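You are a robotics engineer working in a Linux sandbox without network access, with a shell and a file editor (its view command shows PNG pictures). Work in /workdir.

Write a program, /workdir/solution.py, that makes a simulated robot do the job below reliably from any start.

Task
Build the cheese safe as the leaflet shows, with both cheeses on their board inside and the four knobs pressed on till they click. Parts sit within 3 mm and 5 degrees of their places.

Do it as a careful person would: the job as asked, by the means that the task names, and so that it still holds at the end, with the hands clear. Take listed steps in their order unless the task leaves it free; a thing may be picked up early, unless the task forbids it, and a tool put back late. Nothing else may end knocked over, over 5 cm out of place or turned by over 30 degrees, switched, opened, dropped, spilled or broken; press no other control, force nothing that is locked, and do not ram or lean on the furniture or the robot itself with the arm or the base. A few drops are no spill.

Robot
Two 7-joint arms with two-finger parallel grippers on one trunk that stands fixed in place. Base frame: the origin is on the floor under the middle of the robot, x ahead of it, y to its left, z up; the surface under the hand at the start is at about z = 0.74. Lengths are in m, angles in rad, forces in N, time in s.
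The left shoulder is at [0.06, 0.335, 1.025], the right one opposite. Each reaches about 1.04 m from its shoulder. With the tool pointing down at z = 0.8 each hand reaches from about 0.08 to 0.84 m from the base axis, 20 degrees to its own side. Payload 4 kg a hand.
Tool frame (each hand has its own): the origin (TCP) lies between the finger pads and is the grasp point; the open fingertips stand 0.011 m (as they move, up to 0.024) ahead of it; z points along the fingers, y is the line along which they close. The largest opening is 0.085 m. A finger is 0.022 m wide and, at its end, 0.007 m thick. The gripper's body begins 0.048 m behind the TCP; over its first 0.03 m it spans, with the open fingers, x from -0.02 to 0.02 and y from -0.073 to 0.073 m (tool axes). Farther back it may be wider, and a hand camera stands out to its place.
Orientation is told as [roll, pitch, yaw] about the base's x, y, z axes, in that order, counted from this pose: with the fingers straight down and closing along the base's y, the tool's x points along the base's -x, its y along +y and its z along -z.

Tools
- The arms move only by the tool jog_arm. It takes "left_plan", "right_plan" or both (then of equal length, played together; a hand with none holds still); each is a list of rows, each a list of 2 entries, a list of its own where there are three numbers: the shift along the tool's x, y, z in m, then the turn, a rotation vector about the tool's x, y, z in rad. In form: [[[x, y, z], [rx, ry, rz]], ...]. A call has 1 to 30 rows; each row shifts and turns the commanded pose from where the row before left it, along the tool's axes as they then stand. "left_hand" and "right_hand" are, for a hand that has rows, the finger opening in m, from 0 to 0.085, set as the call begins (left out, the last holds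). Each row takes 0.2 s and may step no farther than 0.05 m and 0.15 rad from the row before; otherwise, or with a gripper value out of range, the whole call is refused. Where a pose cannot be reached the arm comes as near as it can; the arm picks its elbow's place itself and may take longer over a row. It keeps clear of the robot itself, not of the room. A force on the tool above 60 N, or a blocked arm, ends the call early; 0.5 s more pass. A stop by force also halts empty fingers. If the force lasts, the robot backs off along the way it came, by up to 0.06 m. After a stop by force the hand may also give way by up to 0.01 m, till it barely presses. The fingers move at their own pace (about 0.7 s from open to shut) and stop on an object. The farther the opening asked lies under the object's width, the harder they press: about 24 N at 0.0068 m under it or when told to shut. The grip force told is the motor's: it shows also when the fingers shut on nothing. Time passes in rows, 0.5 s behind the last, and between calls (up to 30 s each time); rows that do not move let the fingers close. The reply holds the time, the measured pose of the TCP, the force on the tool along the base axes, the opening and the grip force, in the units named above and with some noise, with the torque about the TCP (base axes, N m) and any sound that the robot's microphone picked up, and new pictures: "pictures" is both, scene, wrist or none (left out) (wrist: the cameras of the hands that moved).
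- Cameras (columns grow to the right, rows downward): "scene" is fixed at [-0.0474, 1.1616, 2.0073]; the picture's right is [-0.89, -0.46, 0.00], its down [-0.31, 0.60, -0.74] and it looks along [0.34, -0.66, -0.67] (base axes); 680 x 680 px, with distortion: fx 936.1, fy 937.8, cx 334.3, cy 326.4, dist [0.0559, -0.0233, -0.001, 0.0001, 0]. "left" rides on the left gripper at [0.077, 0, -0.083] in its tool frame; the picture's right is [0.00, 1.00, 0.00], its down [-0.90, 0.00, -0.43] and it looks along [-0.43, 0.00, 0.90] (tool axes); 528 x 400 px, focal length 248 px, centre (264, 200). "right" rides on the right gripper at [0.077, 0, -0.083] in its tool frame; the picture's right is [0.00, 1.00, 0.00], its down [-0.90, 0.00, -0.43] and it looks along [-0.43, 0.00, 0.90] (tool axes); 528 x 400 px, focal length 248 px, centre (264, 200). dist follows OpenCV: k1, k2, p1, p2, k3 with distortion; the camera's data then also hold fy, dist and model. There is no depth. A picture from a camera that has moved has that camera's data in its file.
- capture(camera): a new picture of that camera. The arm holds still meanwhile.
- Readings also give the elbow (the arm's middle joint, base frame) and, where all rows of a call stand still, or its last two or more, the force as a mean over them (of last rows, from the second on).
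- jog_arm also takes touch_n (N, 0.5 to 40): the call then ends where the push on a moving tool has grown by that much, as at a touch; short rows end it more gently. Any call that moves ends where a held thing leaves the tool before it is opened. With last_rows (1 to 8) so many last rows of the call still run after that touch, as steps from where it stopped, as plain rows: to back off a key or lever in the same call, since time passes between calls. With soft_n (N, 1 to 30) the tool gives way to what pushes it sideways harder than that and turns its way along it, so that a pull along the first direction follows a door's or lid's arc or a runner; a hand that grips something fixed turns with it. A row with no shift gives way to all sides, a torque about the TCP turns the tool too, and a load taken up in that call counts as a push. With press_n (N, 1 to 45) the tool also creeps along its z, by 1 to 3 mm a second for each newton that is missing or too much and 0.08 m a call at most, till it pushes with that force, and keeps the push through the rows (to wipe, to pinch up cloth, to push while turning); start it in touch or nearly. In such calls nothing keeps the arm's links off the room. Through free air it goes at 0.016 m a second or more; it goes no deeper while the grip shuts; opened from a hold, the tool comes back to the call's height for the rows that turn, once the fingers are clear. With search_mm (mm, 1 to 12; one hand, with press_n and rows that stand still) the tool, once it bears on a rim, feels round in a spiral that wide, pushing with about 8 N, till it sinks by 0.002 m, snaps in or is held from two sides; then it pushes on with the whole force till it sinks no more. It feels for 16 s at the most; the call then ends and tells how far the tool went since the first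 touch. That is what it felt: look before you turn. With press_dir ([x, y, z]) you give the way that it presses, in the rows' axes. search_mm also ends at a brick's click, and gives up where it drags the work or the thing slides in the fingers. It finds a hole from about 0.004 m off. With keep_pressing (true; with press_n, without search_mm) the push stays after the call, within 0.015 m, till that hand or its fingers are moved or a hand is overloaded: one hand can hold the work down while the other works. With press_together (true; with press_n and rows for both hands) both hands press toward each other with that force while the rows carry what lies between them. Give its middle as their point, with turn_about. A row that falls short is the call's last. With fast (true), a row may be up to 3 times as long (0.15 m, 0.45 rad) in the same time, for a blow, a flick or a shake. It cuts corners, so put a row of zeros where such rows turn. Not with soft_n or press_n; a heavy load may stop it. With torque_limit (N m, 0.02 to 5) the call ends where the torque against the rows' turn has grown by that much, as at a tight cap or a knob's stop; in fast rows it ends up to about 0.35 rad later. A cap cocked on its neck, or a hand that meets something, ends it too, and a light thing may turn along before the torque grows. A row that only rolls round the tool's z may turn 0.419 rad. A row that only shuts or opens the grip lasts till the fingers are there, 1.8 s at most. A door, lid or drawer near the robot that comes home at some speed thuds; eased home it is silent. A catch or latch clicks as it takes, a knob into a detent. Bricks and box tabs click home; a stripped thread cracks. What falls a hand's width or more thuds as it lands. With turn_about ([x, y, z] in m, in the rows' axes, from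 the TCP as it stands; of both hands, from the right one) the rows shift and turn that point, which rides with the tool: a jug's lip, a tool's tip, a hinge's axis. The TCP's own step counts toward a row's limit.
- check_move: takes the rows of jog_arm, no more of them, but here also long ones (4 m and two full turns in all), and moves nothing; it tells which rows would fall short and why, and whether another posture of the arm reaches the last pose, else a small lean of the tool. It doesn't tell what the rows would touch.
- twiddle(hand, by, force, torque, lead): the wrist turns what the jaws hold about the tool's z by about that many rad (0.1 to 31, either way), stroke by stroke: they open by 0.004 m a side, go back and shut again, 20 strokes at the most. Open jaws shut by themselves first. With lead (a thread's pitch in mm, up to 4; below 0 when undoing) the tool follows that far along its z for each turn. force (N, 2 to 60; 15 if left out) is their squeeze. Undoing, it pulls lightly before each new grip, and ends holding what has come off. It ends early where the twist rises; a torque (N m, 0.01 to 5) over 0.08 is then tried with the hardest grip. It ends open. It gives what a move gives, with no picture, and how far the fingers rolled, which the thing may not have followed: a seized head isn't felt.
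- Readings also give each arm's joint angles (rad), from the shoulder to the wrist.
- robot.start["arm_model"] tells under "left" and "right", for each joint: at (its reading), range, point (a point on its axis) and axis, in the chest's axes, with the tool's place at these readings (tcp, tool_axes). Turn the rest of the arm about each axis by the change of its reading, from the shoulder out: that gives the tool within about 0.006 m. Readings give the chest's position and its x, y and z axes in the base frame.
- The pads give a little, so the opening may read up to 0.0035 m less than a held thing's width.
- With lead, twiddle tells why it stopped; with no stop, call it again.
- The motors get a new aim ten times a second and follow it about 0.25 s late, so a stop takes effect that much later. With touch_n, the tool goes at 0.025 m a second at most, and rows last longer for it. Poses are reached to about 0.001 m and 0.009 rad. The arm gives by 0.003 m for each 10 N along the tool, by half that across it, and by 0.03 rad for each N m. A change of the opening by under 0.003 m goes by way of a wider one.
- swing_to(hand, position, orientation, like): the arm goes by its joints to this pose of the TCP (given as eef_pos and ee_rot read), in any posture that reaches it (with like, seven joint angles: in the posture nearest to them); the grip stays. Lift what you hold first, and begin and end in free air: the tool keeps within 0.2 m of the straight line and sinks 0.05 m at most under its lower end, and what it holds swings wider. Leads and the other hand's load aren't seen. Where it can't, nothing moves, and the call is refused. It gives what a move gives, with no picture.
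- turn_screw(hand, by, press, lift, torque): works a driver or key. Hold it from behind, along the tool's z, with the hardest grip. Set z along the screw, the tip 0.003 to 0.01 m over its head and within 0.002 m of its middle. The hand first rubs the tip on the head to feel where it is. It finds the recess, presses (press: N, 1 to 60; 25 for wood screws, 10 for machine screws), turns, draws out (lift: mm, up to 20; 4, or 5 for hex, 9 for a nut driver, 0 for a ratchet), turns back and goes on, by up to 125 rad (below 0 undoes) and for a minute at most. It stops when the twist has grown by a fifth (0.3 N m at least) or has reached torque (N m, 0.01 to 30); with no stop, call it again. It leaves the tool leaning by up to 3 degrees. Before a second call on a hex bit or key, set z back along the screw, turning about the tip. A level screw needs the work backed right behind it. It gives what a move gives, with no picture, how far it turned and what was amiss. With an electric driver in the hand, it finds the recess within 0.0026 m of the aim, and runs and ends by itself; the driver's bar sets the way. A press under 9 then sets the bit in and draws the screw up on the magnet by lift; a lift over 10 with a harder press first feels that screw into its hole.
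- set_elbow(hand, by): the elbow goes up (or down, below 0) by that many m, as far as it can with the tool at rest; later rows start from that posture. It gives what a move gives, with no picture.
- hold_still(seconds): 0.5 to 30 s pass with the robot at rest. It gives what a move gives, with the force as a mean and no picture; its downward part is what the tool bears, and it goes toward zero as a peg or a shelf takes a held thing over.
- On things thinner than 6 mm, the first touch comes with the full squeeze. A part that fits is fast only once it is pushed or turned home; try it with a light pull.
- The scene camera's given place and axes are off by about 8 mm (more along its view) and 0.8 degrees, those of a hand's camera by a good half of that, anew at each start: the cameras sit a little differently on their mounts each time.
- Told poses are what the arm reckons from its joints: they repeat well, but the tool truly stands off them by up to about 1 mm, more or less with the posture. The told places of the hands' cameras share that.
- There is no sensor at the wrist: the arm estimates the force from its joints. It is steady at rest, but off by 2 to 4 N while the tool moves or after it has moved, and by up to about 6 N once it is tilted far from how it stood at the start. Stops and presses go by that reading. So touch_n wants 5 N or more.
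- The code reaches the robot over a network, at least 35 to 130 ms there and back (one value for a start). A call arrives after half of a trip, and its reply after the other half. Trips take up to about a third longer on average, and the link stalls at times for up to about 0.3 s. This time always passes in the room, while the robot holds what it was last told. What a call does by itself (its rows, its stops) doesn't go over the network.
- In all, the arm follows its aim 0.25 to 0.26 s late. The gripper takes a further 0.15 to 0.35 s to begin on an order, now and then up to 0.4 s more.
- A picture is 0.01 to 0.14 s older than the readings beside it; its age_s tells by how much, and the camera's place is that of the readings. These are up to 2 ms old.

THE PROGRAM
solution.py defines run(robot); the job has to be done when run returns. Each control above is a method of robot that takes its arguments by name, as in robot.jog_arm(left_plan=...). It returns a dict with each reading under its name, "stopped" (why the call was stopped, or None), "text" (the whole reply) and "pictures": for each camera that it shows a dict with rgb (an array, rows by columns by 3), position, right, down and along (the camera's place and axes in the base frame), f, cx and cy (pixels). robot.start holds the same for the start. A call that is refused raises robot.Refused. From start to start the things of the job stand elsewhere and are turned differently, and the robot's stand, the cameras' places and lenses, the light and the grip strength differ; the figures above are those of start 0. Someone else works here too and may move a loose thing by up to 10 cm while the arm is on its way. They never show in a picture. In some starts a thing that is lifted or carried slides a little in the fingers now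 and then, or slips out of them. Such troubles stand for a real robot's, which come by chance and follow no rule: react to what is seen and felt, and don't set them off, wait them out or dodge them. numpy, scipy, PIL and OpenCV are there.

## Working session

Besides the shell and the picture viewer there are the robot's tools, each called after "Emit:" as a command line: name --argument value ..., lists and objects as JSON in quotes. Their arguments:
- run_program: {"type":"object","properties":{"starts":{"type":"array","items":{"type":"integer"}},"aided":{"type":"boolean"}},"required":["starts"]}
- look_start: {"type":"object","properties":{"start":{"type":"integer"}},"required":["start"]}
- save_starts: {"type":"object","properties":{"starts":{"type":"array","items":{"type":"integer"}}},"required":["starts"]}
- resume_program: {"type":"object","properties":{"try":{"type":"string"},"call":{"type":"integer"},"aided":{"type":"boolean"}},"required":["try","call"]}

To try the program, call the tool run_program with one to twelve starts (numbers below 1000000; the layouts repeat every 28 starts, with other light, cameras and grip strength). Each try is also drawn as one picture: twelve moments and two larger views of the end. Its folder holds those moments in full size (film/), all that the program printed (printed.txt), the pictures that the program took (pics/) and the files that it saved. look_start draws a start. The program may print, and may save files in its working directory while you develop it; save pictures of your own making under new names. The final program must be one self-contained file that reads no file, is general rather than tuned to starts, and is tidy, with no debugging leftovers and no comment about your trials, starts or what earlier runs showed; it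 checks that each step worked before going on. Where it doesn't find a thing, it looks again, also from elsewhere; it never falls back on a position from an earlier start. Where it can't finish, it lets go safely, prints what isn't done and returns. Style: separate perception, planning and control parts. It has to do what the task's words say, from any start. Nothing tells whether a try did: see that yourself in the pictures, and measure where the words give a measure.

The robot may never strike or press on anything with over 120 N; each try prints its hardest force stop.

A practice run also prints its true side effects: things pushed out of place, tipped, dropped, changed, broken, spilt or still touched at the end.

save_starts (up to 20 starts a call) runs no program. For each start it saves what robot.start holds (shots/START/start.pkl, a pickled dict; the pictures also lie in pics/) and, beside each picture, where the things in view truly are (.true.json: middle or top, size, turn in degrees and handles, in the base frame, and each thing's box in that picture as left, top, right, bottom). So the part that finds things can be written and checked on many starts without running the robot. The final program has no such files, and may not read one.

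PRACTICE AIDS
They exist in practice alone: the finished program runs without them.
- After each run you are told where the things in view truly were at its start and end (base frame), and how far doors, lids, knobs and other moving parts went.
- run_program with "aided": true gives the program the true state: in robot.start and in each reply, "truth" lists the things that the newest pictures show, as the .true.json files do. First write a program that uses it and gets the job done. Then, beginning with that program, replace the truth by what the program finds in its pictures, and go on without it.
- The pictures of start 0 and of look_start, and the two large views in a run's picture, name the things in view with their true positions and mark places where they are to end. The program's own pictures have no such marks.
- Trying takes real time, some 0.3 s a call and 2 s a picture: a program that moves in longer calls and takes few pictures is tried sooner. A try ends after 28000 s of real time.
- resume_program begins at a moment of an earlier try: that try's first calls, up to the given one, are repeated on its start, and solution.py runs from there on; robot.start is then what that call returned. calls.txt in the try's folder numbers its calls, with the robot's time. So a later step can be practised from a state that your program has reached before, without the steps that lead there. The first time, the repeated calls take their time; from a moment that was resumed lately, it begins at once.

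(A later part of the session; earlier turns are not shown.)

```bash
cd /workdir/dev; sort -k3,3 /tmp/kn.txt | awk '{print}' | grep -E ' p ?(15|20|25|30|35) ' | cut -c1-110; cat trace.py | head -150
```

```text
168 l p 20 hold -1.8 0.7 1.1     r -17. -2. -0.     off 0. -0.4 0.2      S 
169 l p 20 hold -0.1 0.7 -0.1    r -3. -9. -0.      off 1.2 0.5 0.4      S 
170 l p 20 hold -0.6 -0.2 0.6    r -40. -14. 0.     off 0.3 -0.2 0.3     S 
170 r p 20 hold -0.1 -0.2 1.     r 73. -30. 0.      off -0.1 0.4 -1.1    S 
171 l p 15 hold 0.6 -0.9 0.1     r -23. -2. 0.      off -0.6 -0.5 0.2    S 
174 l p 20 hold -0.3 -1.1 -1.1   r 20. -2. 0.       off 0.2 -1.2 2.3     S 
174 l p 30 hold -1.3 -1.5 -0.8   r -3. 4. -0.       off -0.1 -0.6 0.7    S 
175 r p 20 hold 0.3 -0.2 -1.1    r 20. 3. 0.        off 0.4 0. 1.3       S 
176 l p 20 hold 0.3 -0.7 0.      r -14. 3. -0.      off 1.1 -0.5 1.8     S 
176 l p 35 hold -0.9 -0.8 -0.2   r -1. -1. 0.       off -0.6 -0.5 0.5    S.. 
176 l p 35 hold -1.4 -0.9 -0.5   r -4. 4. 0.        off 1.9 -2.2 2.2     .. ["the knob didn't click; lo"]
176 r p 15 hold                  r                  off                   ['the knob fell out of the ']
177 r p 15 hold 0.1 0.3 -1.6     r -6. -13. -0.     off 0.7 -0.1 1.9     S 
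178 l p 15 hold -1. -0.1 1.1     r -2. -14. 0.      off 0. -0.1 1.1      S 
178 l p 20 hold -0.4 -0.5 0.7    r 15. -4. -0.      off 0.4 -0.9 0.1     S 
186 l p 25 hold -1.2 0.8 0.8     r 9. -19. -0.      off 0.4 -0.9 0.5     S 
192 l p 15 hold 1.1 1.3 -0.1     r 3. 5. 0.         off 0.8 -0.6 1.5     S 
192 l p 15 hold 2.4 0.8 -0.5     r -10. -8. -0.     off 0.2 -0.8 2.8     S 
192 l p 30 hold -0.6 1.4 1.1     r -4. 0. -0.       off 0. -1. 0.3       S 
192 l p 35 hold -0.2 0.5 1.2     r 1. -2. -0.       off 0.7 -0.3 0.3     S 
194 l p 15 hold -0.1 0.2 1.3     r 7. -16. -0.      off -0.3 0.5 0.2     S 
194 l p 25 hold -0.2 -0.4 2.1    r -56. -22. -0.    off -0.6 -0.2 -0.8   S 
195 l p 15 hold 0.7 0.1 -0.1     r 1. -11. 0.       off 0.1 -0.4 1.4     S 
196 l p 15 hold 0.9 -0.8 -1.     r 10. 9. -0.       off 0.6 -0. 1.4      S 
197 l p 20 hold 0.4 1.1 0.8      r -0. -8. 0.       off 0.8 -0.1 -0.5    S 
198 l p 20 hold -0.7 -0.4 -0.8   r -28. -3. -0.     off 0.1 -1. 2.4      S 
198 l p 20 hold 0.4 -1.1 -1.2    r -197. 1. 0.      off 0.3 -0.8 1.8     S 
199 l p 15 hold                  r                  off                   ['the knob fell out of the ']
202 l p 20 hold 0.7 0.9 -0.7     r 7. 0. -0.        off -0.2 -0.6 1.8    S 
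202 l p 30 hold 0.2 -0.3 1.5     r 10. -4. 0.       off -0.5 -0.1 1.2    S 
204 l p 20 hold 0.6 -0.2 -0.4    r 7. -4. 0.        off 0.8 -0.1 1.      S 
204 l p 35 hold -0.3 -1.2 0.8    r 3. 2. -0.        off 0.4 -0. -0.3     S 
204 l p 35 hold -0.9 -1.4 0.3    r -0. 0. -0.       off 0.8 0.2 0.4      S 
204 r p 20 hold                  r                  off                   ["the knob isn't where it w"]
216 l p 20 hold -1.2 -1. 0.2     r 134. 1. 0.       off 0.2 -1.5 1.5     .S 
216 l p 25 hold                  r                  off                   ["the knob isn't where it w"]
216 l p 25 hold -2.1 -1.3 0.6    r -86. -13. -0.    off 0.2 -1.7 -0.2    .. ["the knob doesn't go in; t", "the
216 r p 25 hold 0.3 -0.3 -0.5    r 12. 8. 0.        off 0.5 0.7 2.2      S 
217 l p 15 hold -0.3 -1.4 -0.3   r -3. 2. 0.        off 0.3 -1.4 1.1     S 
220 l p 15 hold -1.1 -1.7 -0.5   r 2. -5. 0.        off 0.3 -0.7 0.7     S 
220 l p 15 hold -1.5 -1.3 -1.    r -16. -7. 0.      off -0.1 -0. 2.1     S 
220 l p 30 hold -2.4 -1. 0.7     r 1. 9. 0.         off -0.5 -0.3 0.9    .. ["the knob doesn't go in; t", "the
220 l p 35 hold 0.5 -0.9 0.8     r -0. -0. -0.      off 0.4 -0.1 0.      S 
222 l p 15 hold 1.2 -1.6 -1.4    r -10. 5. -0.      off 0.5 -0.1 2.      S 
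222 l p 25 hold -1. -1.3 -0.7    r -49. -12. -0.    off -0.6 -0.5 0.8    S 
237 l p 15 hold 0.4 0.1 0.7      r -0. -14. -0.     off 0.9 -0.6 1.7     S 
237 r p 15 hold 1. -0.3 -0.6     r -7. -7. 0.       off -0.4 0.3 1.9     S 
239 l p 15 hold 1.3 0.7 -0.3     r 5. -6. -0.       off 0.9 -0.7 2.4     S 
239 l p 20 hold                  r                  off                   ["the knob isn't where it w"]
239 l p 35 hold -0.1 1.4 0.1     r 4. -2. 0.        off 1.2 -0. 0.6      S 
241 l p 15 hold 0.2 1.5 -1.3     r 116. 2. 0.       off 0.6 -1.1 1.      S 
241 r p 15 hold 0.1 0.5 -0.6     r -6. -9. 0.       off 0.8 0.1 1.7      S 
244 l p 20 hold -0.3 1.5 0.3     r -14. -6. -0.     off 1. -0.7 0.6      S 
244 l p 25 hold -0.5 1.2 1.6     r -34. -10. -0.    off -0.3 -0.3 -2.6   S 
244 r p 25 hold -0.1 0.1 -0.9    r -0. 8. 0.        off 1.2 0. 2.6       S 
248 l p 15 hold -0.1 -0.9 -0.7   r -7. -8. 0.       off 0.4 -0.5 2.4     S 
248 l p 15 hold -0.6 -0.7 -1.1   r -7. -16. 0.      off 0.5 -1. 2.5      S 
248 l p 30 hold -1.3 -0.7 -0.2   r 0. 1. 0.         off 0.7 -0.7 0.7     S 
248 l p 35 hold -0.1 -0.6 0.     r -2. 3. -0.       off 0.7 -0.6 0.1     S 
250 l p 15 hold 0.4 -0.9 -0.3    r -2. -25. -0.     off -0.3 -0.3 1.     S 
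250 l p 15 hold 0.4 0.1 0.1      r 7. -32. -0.      off 0.4 0.4 1.4      S 
250 l p 25 hold                  r                  off                   ["the knob isn't where it w"]
252 l p 15 hold 0.9 0.1 -0.4     r 13. -7. 0.       off -0.2 -0.9 1.5    S 
255 l p 15 hold 0.2 0.3 -0.2     r -2. 5. -0.       off 0.3 -0.7 1.9     S 


# ---- dev only: logging and replay ----
from collections import Counter
import pickle as _pickle, os as _os, time as _time, traceback as _traceback
_NOTES = []; _FITS = []; _STATE = {'n': 0}
class _Trace:
    def __init__(s, robot, replay=None, upto=0):
        s._r = robot; s.Refused = robot.Refused; s.log = []; s.pre = []
        s.start = robot.start
        if replay:
            import sys; sys.path.insert(0, '/workdir/dev')
            from util import load_log
            old = load_log(replay); s.start = old[0][2]; s.pre = [e for e in old[1:] if e[3] <= upto]
        s.n = 0; s.log.append(('start', {}, s._slim(s.start), 0))
    def _slim(s, o):
        if not isinstance(o, dict): return o
        o = dict(o)
        if o.get('pictures'):
            o['pictures'] = {k: {**{a: b for a, b in p.items() if a != 'rgb'}, 'png': cv2.imencode('.png', p['rgb'])[1]} for k, p in o['pictures'].items()}
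        return o
    def __getattr__(s, name):
        def call(**kw):
            s.n += 1; _STATE['n'] = s.n
            if s.pre:
                e = s.pre.pop(0); assert e[0] == name, (e[0], name, s.n); o = e[2]
                if isinstance(o, str): s.log.append((name, kw, o, s.n)); raise s.Refused(o)
            else:
                try: o = getattr(s._r, name)(**kw)
                except s.Refused as error:
                    s.log.append((name, kw, str(error), s.n)); _NOTES.append(f'{s.n} REFUSED {error}'); raise
            s.log.append((name, kw, s._slim(o), s.n))
            side = kw.get('hand') or ('left' if 'left_plan' in kw else 'right')
            extra = {k: v for k, v in kw.items() if not k.endswith('_plan') and k not in ('hand', 'position', 'orientation', 'like', 'press_dir')}
            known = ('time', 'left_', 'right_', 'chest ', 'picture', 'left joints', 'right joints', 'stopped')
            text = [l for l in o['text'].split('\n') if l and not l.startswith(known)]
            _NOTES.append(f"{s.n} {name[:3]} {side[0]} t{o['time']:.0f} r{len(kw.get(side + '_plan', ()))} p{o[side + '_eef_pos']} F{o[side + '_force']} w{o[side + '_width']} g{o[side + '_finger_force']} q3 {o[side + '_joint angles'][2]:.2f} "
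                          + ' '.join(f'{k[-5:]}={v:.4g}' if not isinstance(v, str) else v for k, v in extra.items()) + f" {(o['stopped'] or '').replace('the force on the tool changed by as much as was asked', 'TOUCH').split('; the commanded')[0]} {text or ''}")
            if o.get('truth'): _STATE['truth'] = o['truth']
            if o.get('truth') and o.get('pictures') and o[side + '_finger_force'] > 1 and _STATE.get('held'):
                T = pose(o[side + '_eef_pos'], Rotation.from_euler('xyz', o[side + '_ee_rot']).as_matrix() @ np.diag([-1., 1, -1]))
                th = _STATE['held']; c = apply(T @ inverse(th.grip.tool), th.thing.shape.centre)
                tr = o['truth']; tr = tr['things'] if isinstance(tr, dict) else tr
                m = [t for t in tr if th.thing.name.split()[-1] in t['name'].split()[-1:]]
                if m:
                    t = min(m, key=lambda t: np.linalg.norm(t['centre'] - c))
                    _NOTES.append(f"     TRUE {(T[:3, :3].T @ (t['centre'] - c) * 1e3).round()} tilt {t['tilt']}")
            return o
        return call
_fit = fit
def fit(things, views, others, frame, slack):
    f = _fit(things, views, others, frame, slack)
    if _STATE['n'] >= 19 and not _STATE.get('quiet'):
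        pack = lambda ts: [(t.name, t.pose.copy()) for t in ts]
        if not any(slack is s for s in (SLID, SUNK, PIVOTED)):
            _FITS.append(dict(n=views[-1].n, ns=[v.n for v in views], things=pack(things), others=pack(others), frame=frame.copy(), slack=slack, change=f.change, support=f.support, mount=views[-1].camera.mount, told=views[-1].told))
            local = inverse(frame) @ f.change @ frame
            _NOTES.append(f"     fit {things[0].name}+{len(things) - 1} v{len(views)} {f.support:.2f}/{f.samples} d{(local[:3, 3] * 1e3).round(1)} r{(turn_vector(local[:3, :3]) * 1e3).round()}")
    return f
def _wrap(cls, name):
    def deco(g):
        old = getattr(cls, name); setattr(cls, name, lambda s, *a, **k: g(old, s, *a, **k))
    return deco
@_wrap(View, '__init__')
def _(old, s, *a): old(s, *a); s.n = _STATE['n']
_print = print
def print(*a):
    _NOTES.append("MISHAP " + " ".join(map(str, a))); _print(_STATE["n"], *a)
def _grip(p): return f"{p.arm.side} pitch {np.arcsin(np.clip(p.grip.pads[2, 0], -1, 1)) / DEG:.0f} cost {p.cost:.2f}h{p.grip.pads[2, 3] * 1e3:.0f}"
@_wrap(Handler, 'bring')
def _(old, s, plan):
    _NOTES.append(f"PLAN {plan.thing.name} {_grip(plan)}")
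    if plan.giver or plan.seat not in s.seats: _NOTES.append(f"VIA {plan.seat.carrier and plan.seat.carrier.name} {plan.seat.goal[:3, 3].round(3)} tilt {tilt_of(plan.seat.goal):.1f}" + (f" giver {_grip(plan.giver)} pinch {plan.giver.grip.outward} at {plan.meeting[:3, 3].round(2)}" if plan.giver else ""))
    return old(s, plan)
@_wrap(Handler, 'poke')
def _(old, s, pick, shift): _NOTES.append(f"VIA poke {pick.thing.name} {pick.arm.side} {shift.round(3)}"); return old(s, pick, shift)
@_wrap(Handler, 'slide')
def _(old, s, carrier, shift): _NOTES.append(f"VIA slide {carrier.name} {shift.round(3)}"); return old(s, carrier, shift)
@_wrap(Handler, 'gripped')
def _(old, s, pick): _STATE['held'] = pick; return old(s, pick)
@_wrap(Handler, 'see_load')
def _(old, s):
    old(s); e = s.load.hold @ s.load.grip.pads; e = inverse(pads_in_tool(s.load.grip.width)) @ e
    _NOTES.append(f"     HOLD d{(e[:3, 3] / MM).round(1)} r{(turn_vector(e[:3, :3]) * 1e3).round()}")
@_wrap(Handler, 'lower')
def _(old, s, plan):
    old(s, plan); seat = plan.seat; s.carry(); _NOTES.append(f"INSERT {seat.name} off {((s.load.thing.centre - apply(seat.goal, s.load.thing.shape.centre)) / MM).round(1)}")
@_wrap(Bench, 'review')
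def _(old, s, views, *a):
    _FITS.append(dict(n=-1, ns=[v.n for v in views], bench=[(t.name, t.pose.copy(), t.holder and s.things.index(t.holder), t.fallen, t.astray, [(h and s.things.index(h), p) for h, p in t.haunts]) for t in s.things], outline=s.outline, height=s.height, mounts=[v.camera.mount for v in views], balance=[v.camera.balance for v in views]))
    _STATE['quiet'] = True; r = old(s, views, *a); _STATE['quiet'] = False; return r
@_wrap(Bench, 'recover')
def _(old, s, part, views):
    r = old(s, part, views); _NOTES.append(f"FOUND {part.name} {r} {part.centre.round(3)} tilt {tilt_of(part.pose) / DEG:.0f} fallen {part.fallen} holder {part.holder and part.holder.name}"); return r
# fault injection: _FAULTS maps "name count" to "drop" or "slide"
_COUNT = Counter()
@_wrap(Handler, 'take')
def _(old, s, pick):
    _COUNT[pick.thing.name] += 1; _STATE['fault'] = _FAULTS.get(f"{pick.thing.name} {_COUNT[pick.thing.name]}"); return old(s, pick)
@_wrap(Arm, 'shut')
def _(old, s):
    if _STATE.get('fault') != 'slide': return old(s)
    _STATE['fault'] = None; aim = s.aim; rng = np.random.default_rng(int(s.tool[0, 3] * 1e4))
    up, a = rng.uniform(6, 17) * MM, rng.uniform(-0.15, 0.15); _NOTES.append(f"FAULT slide {up / MM:.0f} {a:.2f}")
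    s.follow(turned(shifted(aim, up * Z), a * aim[:3, 1], aim[:3, 3])); old(s); s.tool = aim
@_wrap(Worker, 'move')
def _(old, s, *path, **k):
    if not (s.load and _STATE.get('fault') == 'drop' and len(path) > 4): return old(s, *path, **k)
    _STATE['fault'] = None; rng = np.random.default_rng(int(s.arm.tool[0, 3] * 1e4)); cut = int(rng.uniform(0.05, 0.9) * len(path)); _NOTES.append(f"FAULT drop at {cut}/{len(path)}")
    s.arm.follow(*path[:cut + 1], pace=k.get('pace'), rest=0); s.arm.follow(*path[cut + 1:cut + 5], opening=s.load.grip.width + 0.02, pace=k.get('pace'), rest=1); s.arm.squeeze = 0; s.carry()
@_wrap(Bench, 'face_grooves')
def _(old, s, post, views):
    was = post.pose; old(s, post, views)
    if _FAULTS.get('twist') and post is s.named('post')[0] and post.holder and post.holder.shape is POST_RACK and not _STATE.get('twisted'):
        _STATE.setdefault('q', 1 + int(post.pose[0, 3] * 1e4) % 3); post.pose = post.pose @ upright(yaw=_STATE['q'] * np.pi / 2)
    elif post is s.named('post')[0] and post.holder and post.holder.shape is BASE: _STATE['twisted'] = True
    if not np.allclose(was, post.pose): _NOTES.append(f"VIA grooves {yaw_of(inverse(was) @ post.pose) / DEG:.0f} v{len(views)}")
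_run = run
def run(robot):
    resume = ()
    if _RESUME:
        import sys; sys.path.insert(0, '/workdir/dev')
        from util import load_log
        def off(r):
            o = [e[2] for e in load_log(r[0]) if e[3] == r[1]][0]
            return sum(np.abs(np.subtract(o[k], robot.start[k])).sum() for k in ('left_joint angles', 'right_joint angles'))
        resume = min(_RESUME, key=off)
    t = _Trace(robot, *resume)
    if 'random' in _FAULTS:
        rng = np.random.default_rng(int(t.start['pictures']['left']['rgb'].sum())); drops, slides, *part = _FAULTS['random']
        keys = ['board 1', 'cheese 1', 'cheese 2', 'post 1', 'post 2', 'post 3', 'post 4', 'short panel 1', 'short panel 2', 'long panel 1', 'long panel 2', 'roof 1', 'knob 1', 'knob 2', 'knob 3', 'knob 4']
        for i, k in enumerate(rng.permutation(keys[slice(*part) if part else slice(None)])[:drops + slides]): _FAULTS[str(k)] = 'drop' if i < drops else 'slide'
        _NOTES.append(f'FAULTS {_FAULTS}')
    _STATE['t'] = t; t0 = _time.time(); c0 = _time.process_time()
    try: _run(t)
    except Exception: print(_traceback.format_exc()[-900:])
    finally:
        _pickle.dump(t.log, open('log.pkl', 'wb')); _pickle.dump(_FITS, open('fits.pkl', 'wb'))
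        open('notes.txt', 'w').write('\n'.join(_NOTES) + '\n')
        print('calls', t.n, 'real %.0f cpu %.0f' % (_time.time() - t0, _time.process_time() - c0))
```

```bash
cd /workdir/dev; cat src/50_control.py; grep -n "def track_held" -A48 src/30_perception.py; grep -n "def track_guide" -A22 src/30_perception.py; grep -n "def support_at" -A12 src/30_perception.py
```

```text
# ======================================================================================
# Control
# ======================================================================================

class Arm:
    """One arm: its readings, its camera, and the motions that it makes."""

    DOWN = np.diag([-1.0, 1, -1])

    def __init__(self, robot, side):
        start = robot.start
        self.robot, self.side, self.outward = robot, side, 1 if side == "left" else -1
        self.linkage = Linkage(start["arm_model"][side], pose(start["chest position"], np.array(start["chest axes"]).T))
        self.camera, self.sounds = Camera(), []
        self.read(start)
        self.aim = self.tool

    def read(self, reply):
        own = {name.split("_", 1)[1]: value for name, value in reply.items() if name.startswith(self.side + "_")}
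        self.tool = pose(own["eef_pos"], Rotation.from_euler("xyz", own["ee_rot"]).as_matrix() @ self.DOWN)
        self.angles, self.force = np.array(own["joint angles"]), np.array(own["force"])
        self.opening, self.squeeze = own["width"], own["finger_force"]
        self.stopped = reply.get("stopped")
        self.sounds += re.findall(r"\w+", str(reply.get("heard", "")))
        if picture := (reply.get("pictures") or {}).get(self.side):
            self.view = View(picture, self.camera, self.tool, self.opening)

    def call(self, name, **arguments):
        try:
            self.read(getattr(self.robot, name)(**arguments))
        except self.robot.Refused as refusal:
            raise Mishap(f"the {self.side} arm refused a move: {refusal}") from refusal

    def swing(self, target):
        """Goes by the joints to a pose in free air, elbow up."""
        angles = self.linkage.posture(target)
        if angles is None:
            raise Mishap(f"the {self.side} arm can't reach there")
        self.sweep(target, angles)

    def sweep(self, target, angles, splits=2):
        """Goes to a pose in about that posture; where the way is refused, by way of its middle."""
        try:
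            self.call("swing_to", hand=self.side, position=target[:3, 3].tolist(), like=angles.tolist(),
                      orientation=Rotation.from_matrix(target[:3, :3] @ self.DOWN).as_euler("xyz").tolist())
            self.aim = self.tool if self.stopped else target
        except Mishap:
            if not splits:
                raise
            self.unwind()
            midway = (self.angles + angles) / 2
            halfway = pose((self.tool + target)[:3, 3] / 2, self.linkage.forward(midway)[0][:3, :3])
            self.sweep(halfway, midway, splits - 1)
            self.sweep(target, angles, splits - 1)

    def unwind(self):
        """Turns the joints off the ends of their ranges, from where no swing can start."""
        angles = np.clip(self.angles, self.linkage.low + 0.3, self.linkage.high - 0.3)
        if np.abs(angles - self.angles).max() > 0.15:
            self.follow(self.linkage.forward(angles)[0])

    def follow(self, *path, opening=None, pace=0.045, rest=1, look=False, **options):
        """Moves the tool along a path and rests for some rows; tells whether it came to the end."""
        poses = stepped([self.aim, *path], pace, 0.14)
        poses += [(poses or [self.aim])[-1]] * rest
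        if opening is not None:
            options[self.side + "_hand"] = float(np.clip(opening, 0, 0.085))
        while poses:
            part, poses = poses[:30], poses[30:]
            steps = [inverse(a) @ b for a, b in zip([self.aim, *part], part)]
            rows = [[step[:3, 3].tolist(), turn_vector(step[:3, :3]).tolist()] for step in steps]
            options[self.side + "_plan"] = rows
            self.call("jog_arm", **options, **({"pictures": "wrist"} if look and not poses else {}))
            stopped, short = self.stopped, np.max(np.divide(gap(self.tool, part[-1]), (6 * MM, 0.04)))
            if stopped and "left the tool" in stopped:
                self.call("hold_still", seconds=0.8)
            self.aim = self.tool if stopped or short > 1 else part[-1]
            if stopped or short > 2.5:
                return False
            if poses and short > 1:
                poses = stepped([self.aim, poses[0]], pace, 0.14) + poses[1:]
        return True

    def look(self):
        self.follow(look=True)
        return self.view

    def lift(self, height, **options):
        """Goes straight up, or down, leaning only where the reach calls for it."""
        path = stepped([self.aim, shifted(self.aim, height * Z)], 0.02, 1)
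        return self.follow(*map(self.linkage.eased, path), **options)

    def holds(self, width):
        """Whether the fingers press on something of about that width."""
        return self.squeeze > 1 and abs(self.opening - width) < min(width / 2, 5 * MM)

    def corrected(self, target):
        """The aim that brings the tool to the target, if the arm stands off its aim as it does now."""
        return target @ inverse(self.tool) @ self.aim

    def shut(self):
        self.follow(opening=0, rest=6)

    def open(self, opening):
        self.follow(opening=opening, rest=5)

    def grip_gently(self, width):
        """Closes the fingers on a soft thing in small steps, till they just hold it."""
        for under in np.arange(1.5, 4.5, 0.3) * MM:
            self.follow(opening=width - under, rest=7)
            if self.squeeze > 2.5:
                return

    def press(self, force, *path, rest=10, **options):
        """Pushes straight down with that force, at rest or along a path."""
        self.follow(*path, press_n=force, press_dir=(-Z @ self.aim[:3, :3]).tolist(), rest=rest, **options)
        self.aim = self.tool
626:    def track_held(self, thing, views, pads, rolls):
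627-        """Refits a thing that may have rolled between the pads, slid down, or swung about them."""
628-        shape, others = thing.shape, self.besides(thing)
629-        firm, slid = fit([thing], views, others, pads, ROLLED if rolls else HELD), Fit(np.eye(4), 0, 0)
630-        slack = PIVOTED if shape is ROOF else SLID if shape.symmetry else SUNK
631-        wide = np.arange(0.3, 1.25 if shape.slender else 0.4, 0.15)
632-        for swings in [(0, -0.15, 0.15), (*wide, *-wide)] if shape.symmetry else [(0,)]:
633-            if max(firm.merit, slid.merit) < (0.55 if slid.samples else 0.85):
634-                for sink, swing in itertools.product((-6, 2, 10, 18, 26), swings):
635-                    start = turned(pose(-sink * MM * lane(pads)), swing * pads[:3, 1], pads[:3, 3])
636-                    found = fit([thing.moved(start)], views, others, pads, slack).after(start)
637-                    slid = max(slid, found, key=lambda found: found.merit)
638-        return self.accept(thing, firm, slid)
639-
640-    def accept(self, thing, likely, unlikely, lead=0.1):
641-        """Moves a thing by the likely fit, unless the other one is better by some lead; gives the chosen fit."""
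642-        lead *= 0.5 if likely.bad else 1.5 if thing.holder else 1
643-        found = unlikely if unlikely.good and unlikely.support > likely.support + lead else likely
644-        if found.good:
645-            self.move(thing, found.change)
646-        return found
647-
648-    def support_at(self, part, place, views, slack=SEATED):
649-        """How well the views agree with a part at a certain pose."""
650-        return fit([Thing(part.name, part.shape, place)], views, self.besides(part), place, slack).merit
651-
652-    def track_guide(self, guide, drawn, view):
653-        """Refits a part that guides another, starting from its drawn place, if enough of it is in view."""
654-        change = drawn @ inverse(guide.pose)
655-        found = fit([guide.moved(change)], [view], self.besides(guide), drawn, SEATED)
656-        if found.good and found.samples >= 40:
657-            guide.pose = found.change @ drawn
658-
659-    def discord(self, thing, view):
660-        """The fit of a thing, which one arm has measured, to a view from the other arm."""
661-        group = self.family(thing)
662-        return fit(group, [view], self.besides(*group), pose(group[-1].centre), OTHER_ARM)
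663-
664-    def relocate(self, thing, views, distance):
665-        """Searches the views for a thing that has been moved by up to that distance; tells whether it is found."""
666-        group = self.family(thing)
667-        reach = distance + np.linalg.norm(thing.shape.size[:2]) / 2
668-        found = self.find(group, views, self.besides(*group), (thing.centre[:2] - reach, thing.centre[:2] + reach))
669-        if found.merit > LIKELY:
670-            self.move(thing, found.change)
671-        return found.merit > LIKELY
672-
673-    def sightings(self, part, views, swarm):
674-        """Where a part may be, each place with its merit: in its haunts, upright on the table, or lying in any way."""
652:    def track_guide(self, guide, drawn, view):
653-        """Refits a part that guides another, starting from its drawn place, if enough of it is in view."""
654-        change = drawn @ inverse(guide.pose)
655-        found = fit([guide.moved(change)], [view], self.besides(guide), drawn, SEATED)
656-        if found.good and found.samples >= 40:
657-            guide.pose = found.change @ drawn
658-
659-    def discord(self, thing, view):
660-        """The fit of a thing, which one arm has measured, to a view from the other arm."""
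661-        group = self.family(thing)
662-        return fit(group, [view], self.besides(*group), pose(group[-1].centre), OTHER_ARM)
663-
664-    def relocate(self, thing, views, distance):
665-        """Searches the views for a thing that has been moved by up to that distance; tells whether it is found."""
666-        group = self.family(thing)
667-        reach = distance + np.linalg.norm(thing.shape.size[:2]) / 2
668-        found = self.find(group, views, self.besides(*group), (thing.centre[:2] - reach, thing.centre[:2] + reach))
669-        if found.merit > LIKELY:
670-            self.move(thing, found.change)
671-        return found.merit > LIKELY
672-
673-    def sightings(self, part, views, swarm):
674-        """Where a part may be, each place with its merit: in its haunts, upright on the table, or lying in any way."""
648:    def support_at(self, part, place, views, slack=SEATED):
649-        """How well the views agree with a part at a certain pose."""
650-        return fit([Thing(part.name, part.shape, place)], views, self.besides(part), place, slack).merit
651-
652-    def track_guide(self, guide, drawn, view):
653-        """Refits a part that guides another, starting from its drawn place, if enough of it is in view."""
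654-        change = drawn @ inverse(guide.pose)
655-        found = fit([guide.moved(change)], [view], self.besides(guide), drawn, SEATED)
656-        if found.good and found.samples >= 40:
657-            guide.pose = found.change @ drawn
658-
659-    def discord(self, thing, view):
660-        """The fit of a thing, which one arm has measured, to a view from the other arm."""
```

```bash
cd /workdir/runs; for r in 036_start216 036_start220 032_start176; do echo == $r; awk '/^PLAN/{p=($2=="knob" && $5>=25)} p' $r/notes.txt | cut -c1-175 | sed 's/ q3 [-0-9.]*//' | head -62; done
```

```text
== 036_start216
PLAN knob right pitch 25 cost 0.71h18
280 jog r t916 r12 p[0.7755, 0.1022, 0.96] F[-1.9, -1.2, 0.5] w0.0452 g0.1 _hand=0.045  
281 jog r t923 r5 p[0.776, 0.1021, 0.8145] F[-2.4, -0.2, 2.9] w0.0452 g0.1 uch_n=12 wrist  
     fit knob+0 v1 0.94/43 d[-1.7 -2.5 -0. ] r[ 0.  0. -0.]
     fit knob+0 v1 0.95/44 d[-1.8 -2.5 -0.1] r[ 0.  0. -0.]
282 jog r t924 r1 p[0.7737, 0.0993, 0.7949] F[-1.4, -0.4, 1.2] w0.0452 g0.1   
283 jog r t926 r2 p[0.7744, 0.0991, 0.7711] F[-3.3, -0.8, 2.0] w0.0452 g0.0 uch_n=10 wrist  
     fit knob+0 v1 0.86/43 d[-0.1 -0.2 -0.1] r[-0.  0. -0.]
     fit knob+0 v1 0.86/43 d[-0.1 -0.2 -0.1] r[-0.  0.  0.]
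284 jog r t928 r6 p[0.7744, 0.0991, 0.7712] F[-3.0, -0.3, 1.6] w0.0228 g38.4 _hand=0  
285 jog r t930 r6 p[0.7742, 0.0991, 0.7965] F[-2.9, -0.2, 0.7] w0.0228 g38.3   
286 jog r t936 r26 p[0.6817, -0.2391, 0.9511] F[-1.4, 0.7, 1.9] w0.0224 g38.9 wrist  
     TRUE [-0.  1.  0.] tilt 0
     fit base+12 v1 0.85/192 d[-0.1  1.2  0.2] r[ 2. -0.  1.]
     fit base+12 v1 0.85/191 d[-0.1  1.2  0.2] r[ 3. -0.  1.]
     fit post+0 v1 0.00/0 d[0. 0. 0.] r[ 0.  0. -0.]
     fit knob+0 v1 0.89/29 d[ 0.4  0.  -0.2] r[11.  3.  0.]
     HOLD d[-0.2  0.  -0.4] r[11.  5.  0.]
287 jog r t938 r3 p[0.6816, -0.2395, 0.9255] F[-3.4, 0.3, 2.3] w0.0228 g39.3 uch_n=8 wrist  
     TRUE [-0.  0.  1.] tilt 1
     fit base+12 v1 0.83/125 d[0.1 0.  0.2] r[ 4. -1. -0.]
     fit base+12 v1 0.83/125 d[0.1 0.  0.2] r[ 4. -1. -0.]
     fit post+0 v1 0.00/0 d[ 0. -0.  0.] r[-0. -0. -0.]
     fit knob+0 v1 0.85/30 d[-0.2 -0.1 -0.2] r[ 26. -11.   0.]
     HOLD d[-0.4 -0.1 -0.6] r[37. -6.  0.]
288 jog r t940 r3 p[0.6813, -0.2392, 0.9138] F[-1.1, -0.1, 1.7] w0.0224 g38.7 uch_n=8 wrist  
     TRUE [-0.  0.  1.] tilt 2
     fit base+12 v1 0.80/112 d[ 0.3 -0.3 -0. ] r[ 2. -1. -2.]
     fit base+12 v1 0.78/110 d[ 0.3 -0.4  0. ] r[ 3. -1. -2.]
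     fit post+0 v1 0.00/0 d[0. 0. 0.] r[-0. -0. -0.]
     fit knob+0 v1 0.81/34 d[ 0.7 -0.2  0. ] r[-24.  14.  -0.]
     HOLD d[ 0.3 -0.3 -0.5] r[12.  8.  0.]
289 jog r t941 r2 p[0.6817, -0.2397, 0.9142] F[-2.9, -0.1, 2.6] w0.0228 g38.7   
290 jog r t942 r2 p[0.6807, -0.24, 0.9131] F[-3.6, -1.1, 1.1] w0.0228 g38.7   
291 jog r t944 r3 p[0.6817, -0.2391, 0.9007] F[-3.1, 0.2, 2.5] w0.0228 g38.4 uch_n=7 stopped in row 2 (right hand): TOUCH ['heard: snap']
INSERT knob off [0.5 0.7 2.2]
292 jog r t946 r5 p[0.6817, -0.239, 0.9008] F[-1.8, -0.5, 1.9] w0.0456 g0.1 _hand=0.045  
293 jog r t947 r4 p[0.682, -0.2394, 0.952] F[-1.9, 0.0, -0.6] w0.0456 g0.2 wrist  
     fit knob+0 v1 0.93/32 d[-0.3 -0.6  0. ] r[ 1. -1.  0.]
     fit knob+0 v1 0.95/33 d[-0.3 -0.7 -0.4] r[-1. -5.  0.]
PLAN knob left pitch 25 cost 0.69h18
308 jog l t1011 r2 p[0.6109, -0.0946, 0.9913] F[0.5, -0.2, 1.6] w0.0452 g0.0   
309 swi l t1014 r0 p[0.8361, 0.3052, 0.9908] F[-0.5, 0.3, 1.7] w0.0452 g0.1   
310 jog l t1016 r7 p[0.8361, 0.3052, 0.9909] F[-0.3, 0.3, 1.4] w0.0452 g0.0 _hand=0.045  
311 jog l t1024 r6 p[0.8357, 0.305, 0.8143] F[0.5, 0.2, 2.9] w0.0452 g0.1 uch_n=12 wrist  
     fit knob+0 v1 0.04/35 d[-0.1  0.1 -0. ] r[-0. -0.  0.]
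     fit knob+0 v1 0.03/33 d[ 1.1 -6.1  0. ] r[0. 0. 0.]
MISHAP the knob isn't where it was; looking again
312 jog l t1027 r13 p[0.8802, 0.3371, 0.9519] F[1.2, 0.4, 0.8] w0.0851 g0.1 _hand=0.085  
313 jog l t1029 r2 p[0.8796, 0.3377, 0.9307] F[1.1, 0.3, 2.0] w0.0851 g0.2 uch_n=12 wrist  
314 jog l t1033 r16 p[0.8801, 0.2731, 0.9525] F[0.7, 0.4, 2.2] w0.0851 g0.0 _hand=0.085  
315 jog l t1034 r2 p[0.8802, 0.273, 0.9302] F[0.1, 0.9, 2.3] w0.0851 g0.1 uch_n=12 wrist  
316 jog l t1041 r30 p[0.81, 0.3435, 0.9525] F[1.5, -0.2, 1.7] w0.0851 g0.0 _hand=0.085  
317 jog l t1043 r2 p[0.8098, 0.3437, 0.9302] F[0.7, -0.1, 1.5] w0.0851 g0.0 uch_n=12 wrist  
318 jog l t1050 r30 p[0.8097, 0.2845, 0.9514] F[0.8, 0.8, 1.4] w0.0851 g0.0 _hand=0.085  
319 jog l t1052 r10 p[0.8098, 0.267, 0.9528] F[1.2, 0.1, 2.7] w0.0851 g0.1 _hand=0.085  
320 jog l t1054 r2 p[0.8097, 0.2668, 0.9296] F[0.5, 0.1, 2.2] w0.0851 g0.2 uch_n=12 wrist  
FOUND knob True [0.782 0.35  0.753] tilt 0 fallen False holder None
321 jog l t1068 r28 p[0.8199, 0.3811, 0.9538] F[1.1, 0.5, 2.4] w0.0851 g0.1 _hand=0.085  
322 jog l t1070 r2 p[0.8203, 0.3814, 0.9295] F[1.1, 0.4, 2.7] w0.0851 g0.1 uch_n=12 wrist  
323 jog l t1073 r15 p[0.8203, 0.3169, 0.9526] F[0.9, 0.8, 2.1] w0.0851 g0.0 _hand=0.085  
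324 jog l t1075 r2 p[0.8204, 0.3168, 0.9297] F[0.7, -0.6, 2.1] w0.0851 g0.0 uch_n=12 wrist  
== 036_start220
PLAN knob left pitch 30 cost 0.93h18
521 jog l t1756 r17 p[0.5911, 0.3817, 0.959] F[-1.3, 0.5, 0.9] w0.0456 g0.0 _hand=0.045  
522 jog l t1762 r5 p[0.5915, 0.3821, 0.8131] F[-1.1, -1.7, -0.8] w0.0456 g0.1 uch_n=12 wrist  
     fit knob+0 v1 0.93/29 d[-0.6 -0.1 -0.1] r[ 0. -0.  0.]
     fit knob+0 v1 0.93/29 d[-0.6 -0.1 -0.2] r[ 0. -0.  0.]
523 jog l t1763 r1 p[0.591, 0.3812, 0.7933] F[-1.2, 0.4, 1.0] w0.0456 g0.1   
524 jog l t1765 r2 p[0.591, 0.3818, 0.7701] F[-0.8, -1.0, 1.2] w0.0456 g0.0 uch_n=10 wrist  
     fit knob+0 v1 0.73/32 d[ 0.2 -0.1  0.3] r[-0.  0.  0.]
     fit knob+0 v1 0.73/32 d[ 0.2 -0.1  0.3] r[-0.  0.  0.]
525 jog l t1767 r6 p[0.5911, 0.3818, 0.7704] F[-0.3, -0.3, 0.9] w0.0224 g24.9 _hand=0  
526 jog l t1769 r6 p[0.5913, 0.3815, 0.7952] F[-1.4, 1.4, -1.1] w0.0224 g24.8   
527 jog l t1776 r30 p[0.6779, -0.0517, 0.9498] F[0.5, 0.9, -1.4] w0.022 g24.9   
528 jog l t1778 r10 p[0.7097, -0.2144, 0.9497] F[-1.1, 1.1, -1.1] w0.022 g24.6 wrist  
     TRUE [ -84. -362.  160.] tilt 0
     fit base+12 v1 0.86/31 d[-0.1 -0.2 -0.1] r[ 0. -0.  4.]
     fit base+12 v1 0.87/32 d[-0.2 -0.2 -0.1] r[0. 0. 5.]
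     fit post+0 v1 0.00/0 d[ 0. -0.  0.] r[ 0.  0. -0.]
     fit knob+0 v1 0.71/21 d[-1.1 -0.9 -0.4] r[-6.  1. -0.]
     HOLD d[-1.6 -0.9 -0.3] r[-6.  4. -0.]
529 jog l t1780 r3 p[0.7102, -0.2148, 0.9247] F[-1.3, 1.8, -2.3] w0.022 g24.3 uch_n=8 wrist  
     TRUE [ -69. -362.  140.] tilt 0
     fit base+12 v1 0.67/19 d[-0.  -0.2 -0.1] r[ 0.  0. -0.]
     fit base+12 v1 0.66/19 d[ 0.1 -0.2 -0.1] r[ 0.  0. -0.]
     fit post+0 v1 0.00/0 d[0. 0. 0.] r[ 0.  0. -0.]
     fit knob+0 v1 0.78/19 d[-0.5  0.2  0.5] r[ 5.  2. -0.]
     HOLD d[-2.1 -0.6  0.2] r[-2.  7. -0.]
530 jog l t1782 r3 p[0.7102, -0.2148, 0.914] F[0.8, 1.9, 0.1] w0.022 g25.1 uch_n=8 wrist  
     TRUE [ -64. -362.  130.] tilt 0
     fit base+12 v1 0.68/10 d[ 0.5  0.1 -0. ] r[-0.  0.  1.]
     fit base+12 v1 0.68/10 d[0.5 0.1 0. ] r[0. 0. 1.]
     fit post+0 v1 0.00/0 d[0. 0. 0.] r[ 0.  0. -0.]
     fit knob+0 v1 0.72/19 d[-0.3 -0.4  0.5] r[3. 2. 0.]
     HOLD d[-2.4 -1.   0.7] r[1. 9. 0.]
531 jog l t1784 r3 p[0.711, -0.2156, 0.9116] F[-1.1, 0.2, 0.0] w0.0224 g24.7 uch_n=7 stopped in row 1 (left hand): TOUCH 
532 jog l t1785 r3 p[0.7118, -0.2161, 0.9107] F[-0.9, 0.7, 0.9] w0.022 g24.9 uch_n=10 stopped in row 2 (left hand): TOUCH 
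533 jog l t1786 r1 p[0.7117, -0.2161, 0.9107] F[-0.7, 0.7, 0.9] w0.022 g24.8 wrist  
     TRUE [ -65. -363.  124.] tilt 0
     fit knob+0 v1 0.29/19 d[ 0.7 -0.2  0. ] r[0. 1. 0.]
     fit knob+0 v1 0.74/20 d[-0.3 -0.1 -0. ] r[ 0. -0.  0.]
MISHAP the knob doesn't go in; trying again
534 jog l t1787 r3 p[0.7119, -0.216, 0.926] F[-0.7, 1.2, -1.0] w0.022 g25.5   
535 jog l t1788 r3 p[0.7103, -0.2159, 0.9525] F[-1.8, 0.6, -2.5] w0.022 g24.6 wrist  
     TRUE [ -86. -364.  161.] tilt 0
536 swi r t1795 r0 p[0.6247, -0.3739, 1.0267] F[1.7, -0.2, -0.3] w0.022 g0.1   
     fit base+12 v1 0.82/41 d[ 0.   0.2 -0.1] r[-0.  1.  0.]
     fit base+12 v1 0.82/41 d[ 0.   0.2 -0.1] r[0. 1. 0.]
     fit post+0 v1 0.00/0 d[ 0. -0.  0.] r[-0.  0.  0.]
537 jog r t1796 r1 p[0.6246, -0.3739, 1.027] F[1.8, -0.3, -0.4] w0.022 g0.1 wrist  
     fit base+12 v1 0.71/485 d[-0.5 -0.1  0.7] r[ 1.  0. -3.]
     fit knob+0 v2 0.54/87 d[-0.1 -0.1  0.4] r[-34. -13.  -0.]
     HOLD d[-2.5 -1.1  1.1] r[-33.  -4.  -0.]
538 jog l t1798 r3 p[0.7095, -0.2158, 0.9264] F[-0.6, -0.3, -0.2] w0.022 g24.3 uch_n=8 wrist  
     TRUE [ -70. -358.  152.] tilt 0
     fit base+12 v1 0.72/18 d[-0.1 -0.2 -0.1] r[ 0.  0. -1.]
     fit base+12 v1 0.73/18 d[-0.1 -0.3 -0.1] r[ 0.  0. -3.]
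     fit post+0 v1 0.00/0 d[-0.  0.  0.] r[ 0.  0. -0.]
539 jog r t1800 r1 p[0.6246, -0.3739, 1.0269] F[1.8, -0.2, -0.2] w0.022 g0.0 wrist  
     fit base+12 v1 0.72/477 d[-0.4 -0.1  0.5] r[ 1.  0. -2.]
     fit knob+0 v2 0.53/84 d[-0.2 -0.1  0. ] r[-39.   1.  -0.]
     HOLD d[-2.7 -1.1  1.2] r[-72.  -3.  -0.]
540 jog l t1801 r3 p[0.7088, -0.2167, 0.9154] F[0.0, 0.3, 0.0] w0.022 g24.6 uch_n=8 wrist  
     TRUE [ -66. -353.  157.] tilt 0
== 032_start176
PLAN knob left pitch 35 cost 1.16h18
282 jog l t856 r13 p[0.7347, 0.3207, 0.9516] F[1.5, -0.7, -2.0] w0.0448 g0.1 _hand=0.045  
283 jog l t862 r5 p[0.735, 0.3212, 0.8107] F[1.5, 0.0, -0.8] w0.0448 g0.1 uch_n=12 wrist  
     fit knob+0 v1 0.99/28 d[ 1.9 -2.  -0.1] r[0. 0. 0.]
     fit knob+0 v1 0.99/28 d[ 2.  -2.  -0.1] r[0. 0. 0.]
284 jog l t863 r1 p[0.737, 0.3191, 0.7911] F[0.8, 0.3, 0.0] w0.0448 g0.1   
285 jog l t865 r2 p[0.7372, 0.3189, 0.7676] F[-1.2, -0.7, 0.4] w0.0448 g0.0 uch_n=10 wrist  
     fit knob+0 v1 0.75/28 d[ 0.1 -0.2 -0.3] r[ 0. -0.  0.]
     fit knob+0 v1 0.75/28 d[ 0.1 -0.2 -0.3] r[-0. -0.  0.]
286 jog l t867 r6 p[0.7372, 0.319, 0.7677] F[-0.9, -0.7, 0.6] w0.0224 g35.9 _hand=0  
287 jog l t868 r6 p[0.7372, 0.3191, 0.7931] F[-0.5, -0.5, -3.2] w0.0224 g35.9   
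288 jog l t875 r30 p[0.7254, -0.2125, 0.9474] F[2.4, -1.6, -1.0] w0.022 g35.7   
289 jog l t876 r2 p[0.7249, -0.2306, 0.947] F[1.4, -1.6, -1.7] w0.022 g36.1 wrist  
     fit base+13 v1 0.00/5 d[0. 0. 0.] r[-0.  0. -0.]
     fit base+13 v1 0.00/5 d[0. 0. 0.] r[-0.  0. -0.]
     fit post+0 v1 0.00/0 d[0. 0. 0.] r[-0.  0. -0.]
     fit knob+0 v1 0.95/17 d[-0.9 -0.6 -0.6] r[-2.  0.  0.]
     HOLD d[-1.3 -0.6 -0.9] r[-2.  4.  0.]
290 jog l t878 r3 p[0.7257, -0.2319, 0.9214] F[0.9, -1.4, -0.9] w0.022 g35.7 uch_n=8 wrist  
     fit base+13 v1 0.00/5 d[0. 0. 0.] r[0. 0. 0.]
     fit base+13 v1 0.00/5 d[0. 0. 0.] r[0. 0. 0.]
     fit post+0 v1 0.00/0 d[0. 0. 0.] r[0. 0. 0.]
     fit knob+0 v1 0.95/17 d[ 0.1 -0.   0.2] r[-0.  0.  0.]
     HOLD d[-1.2 -0.6 -0.7] r[-2.  4.  0.]
291 jog l t880 r3 p[0.7251, -0.2322, 0.9103] F[1.9, -2.4, -2.2] w0.022 g36.1 uch_n=8 wrist  
     fit base+13 v1 0.00/5 d[0. 0. 0.] r[-0. -0.  0.]
     fit base+13 v1 0.00/5 d[0. 0. 0.] r[-0. -0.  0.]
     fit post+0 v1 0.00/0 d[0. 0. 0.] r[-0. -0.  0.]
     fit knob+0 v1 0.81/18 d[-0.2 -0.2  0.2] r[-1.  0.  0.]
     HOLD d[-1.4 -0.9 -0.5] r[-4.  4.  0.]
292 jog l t881 r2 p[0.7239, -0.2316, 0.9117] F[2.8, -2.3, -3.1] w0.022 g36.0   
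293 jog l t882 r3 p[0.7249, -0.2333, 0.9083] F[1.1, -1.2, -2.2] w0.022 g35.6 uch_n=7 stopped in row 2 (left hand): TOUCH 
294 jog l t884 r3 p[0.7256, -0.234, 0.8984] F[-1.1, -0.8, 6.5] w0.022 g35.9 uch_n=10  
INSERT knob off [ 1.9 -2.2  2.2]
295 jog l t887 r5 p[0.7256, -0.2344, 0.8984] F[1.1, -0.8, -1.2] w0.0452 g0.1 _hand=0.045  
296 jog l t888 r4 p[0.725, -0.2338, 0.9422] F[1.5, -1.9, -2.9] w0.0452 g0.0 wrist  
     fit knob+0 v1 0.96/28 d[0.5 0.5 0. ] r[-1.  1.  0.]
     fit knob+0 v1 0.96/28 d[0.5 0.5 0.3] r[-1.  2.  0.]
MISHAP the knob didn't click; looking again
PLAN knob left pitch 35 cost 1.11h18
313 jog r t929 r2 p[0.7295, -0.2355, 0.9888] F[1.3, 0.2, -1.9] w0.0448 g0.0   
314 swi r t933 r0 p[0.3599, -0.5603, 1.0796] F[-0.6, 0.6, 0.7] w0.0448 g0.2   
315 jog l t938 r22 p[0.8886, 0.0613, 1.0768] F[2.2, 0.1, -3.4] w0.0452 g0.0 _hand=0.045  
316 jog l t949 r8 p[0.8885, 0.0628, 0.8081] F[1.4, -1.5, 1.4] w0.0452 g0.1 uch_n=12 wrist  
     fit knob+0 v1 0.97/32 d[ 1.2 -0.3 -0.1] r[0. 0. 0.]
     fit knob+0 v1 0.97/32 d[ 1.2 -0.3 -0.1] r[0. 0. 0.]
317 jog l t950 r1 p[0.8907, 0.0622, 0.7906] F[1.0, -1.4, -0.8] w0.0452 g0.2   
318 jog l t952 r2 p[0.8891, 0.0626, 0.7642] F[0.5, -0.3, 1.3] w0.0452 g0.1 uch_n=10 wrist  
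     fit knob+0 v1 0.84/29 d[ 0.1 -0.1 -0.1] r[0. 0. 0.]
     fit knob+0 v1 0.84/29 d[ 0.1 -0.1 -0.1] r[0. 0. 0.]
319 jog l t953 r2 p[0.8909, 0.0604, 0.7681] F[0.8, 0.1, -0.2] w0.0452 g0.1   
320 jog l t955 r6 p[0.8909, 0.0606, 0.768] F[1.1, 0.0, 0.0] w0.0224 g35.6 _hand=0  
321 jog l t957 r6 p[0.8914, 0.0611, 0.7935] F[1.8, -1.5, -1.4] w0.0224 g36.1   
322 jog l t962 r25 p[0.6159, -0.0672, 0.9456] F[1.8, 0.4, -1.2] w0.0224 g35.8 wrist  
     fit base+14 v1 0.74/245 d[-0.6 -1.4  0.8] r[-1. -1. -1.]
     fit base+14 v1 0.73/241 d[-0.7 -1.4  0.8] r[-1.  0. -1.]
     fit post+0 v1 0.00/0 d[0. 0. 0.] r[-0. -0. -0.]
     fit knob+0 v1 0.90/20 d[-0.5 -0.8 -0.3] r[-1.  0.  0.]
     HOLD d[-0.7 -0.8 -0.3] r[-1. -1.  0.]
323 jog l t965 r3 p[0.616, -0.0675, 0.9208] F[0.4, -0.4, 0.2] w0.0224 g35.3 uch_n=8 wrist  
     fit base+14 v1 0.69/246 d[-0.2  0.   0.8] r[-1.  0. -1.]
     fit base+14 v1 0.69/246 d[-0.2  0.   0.8] r[-1.  0. -2.]
```

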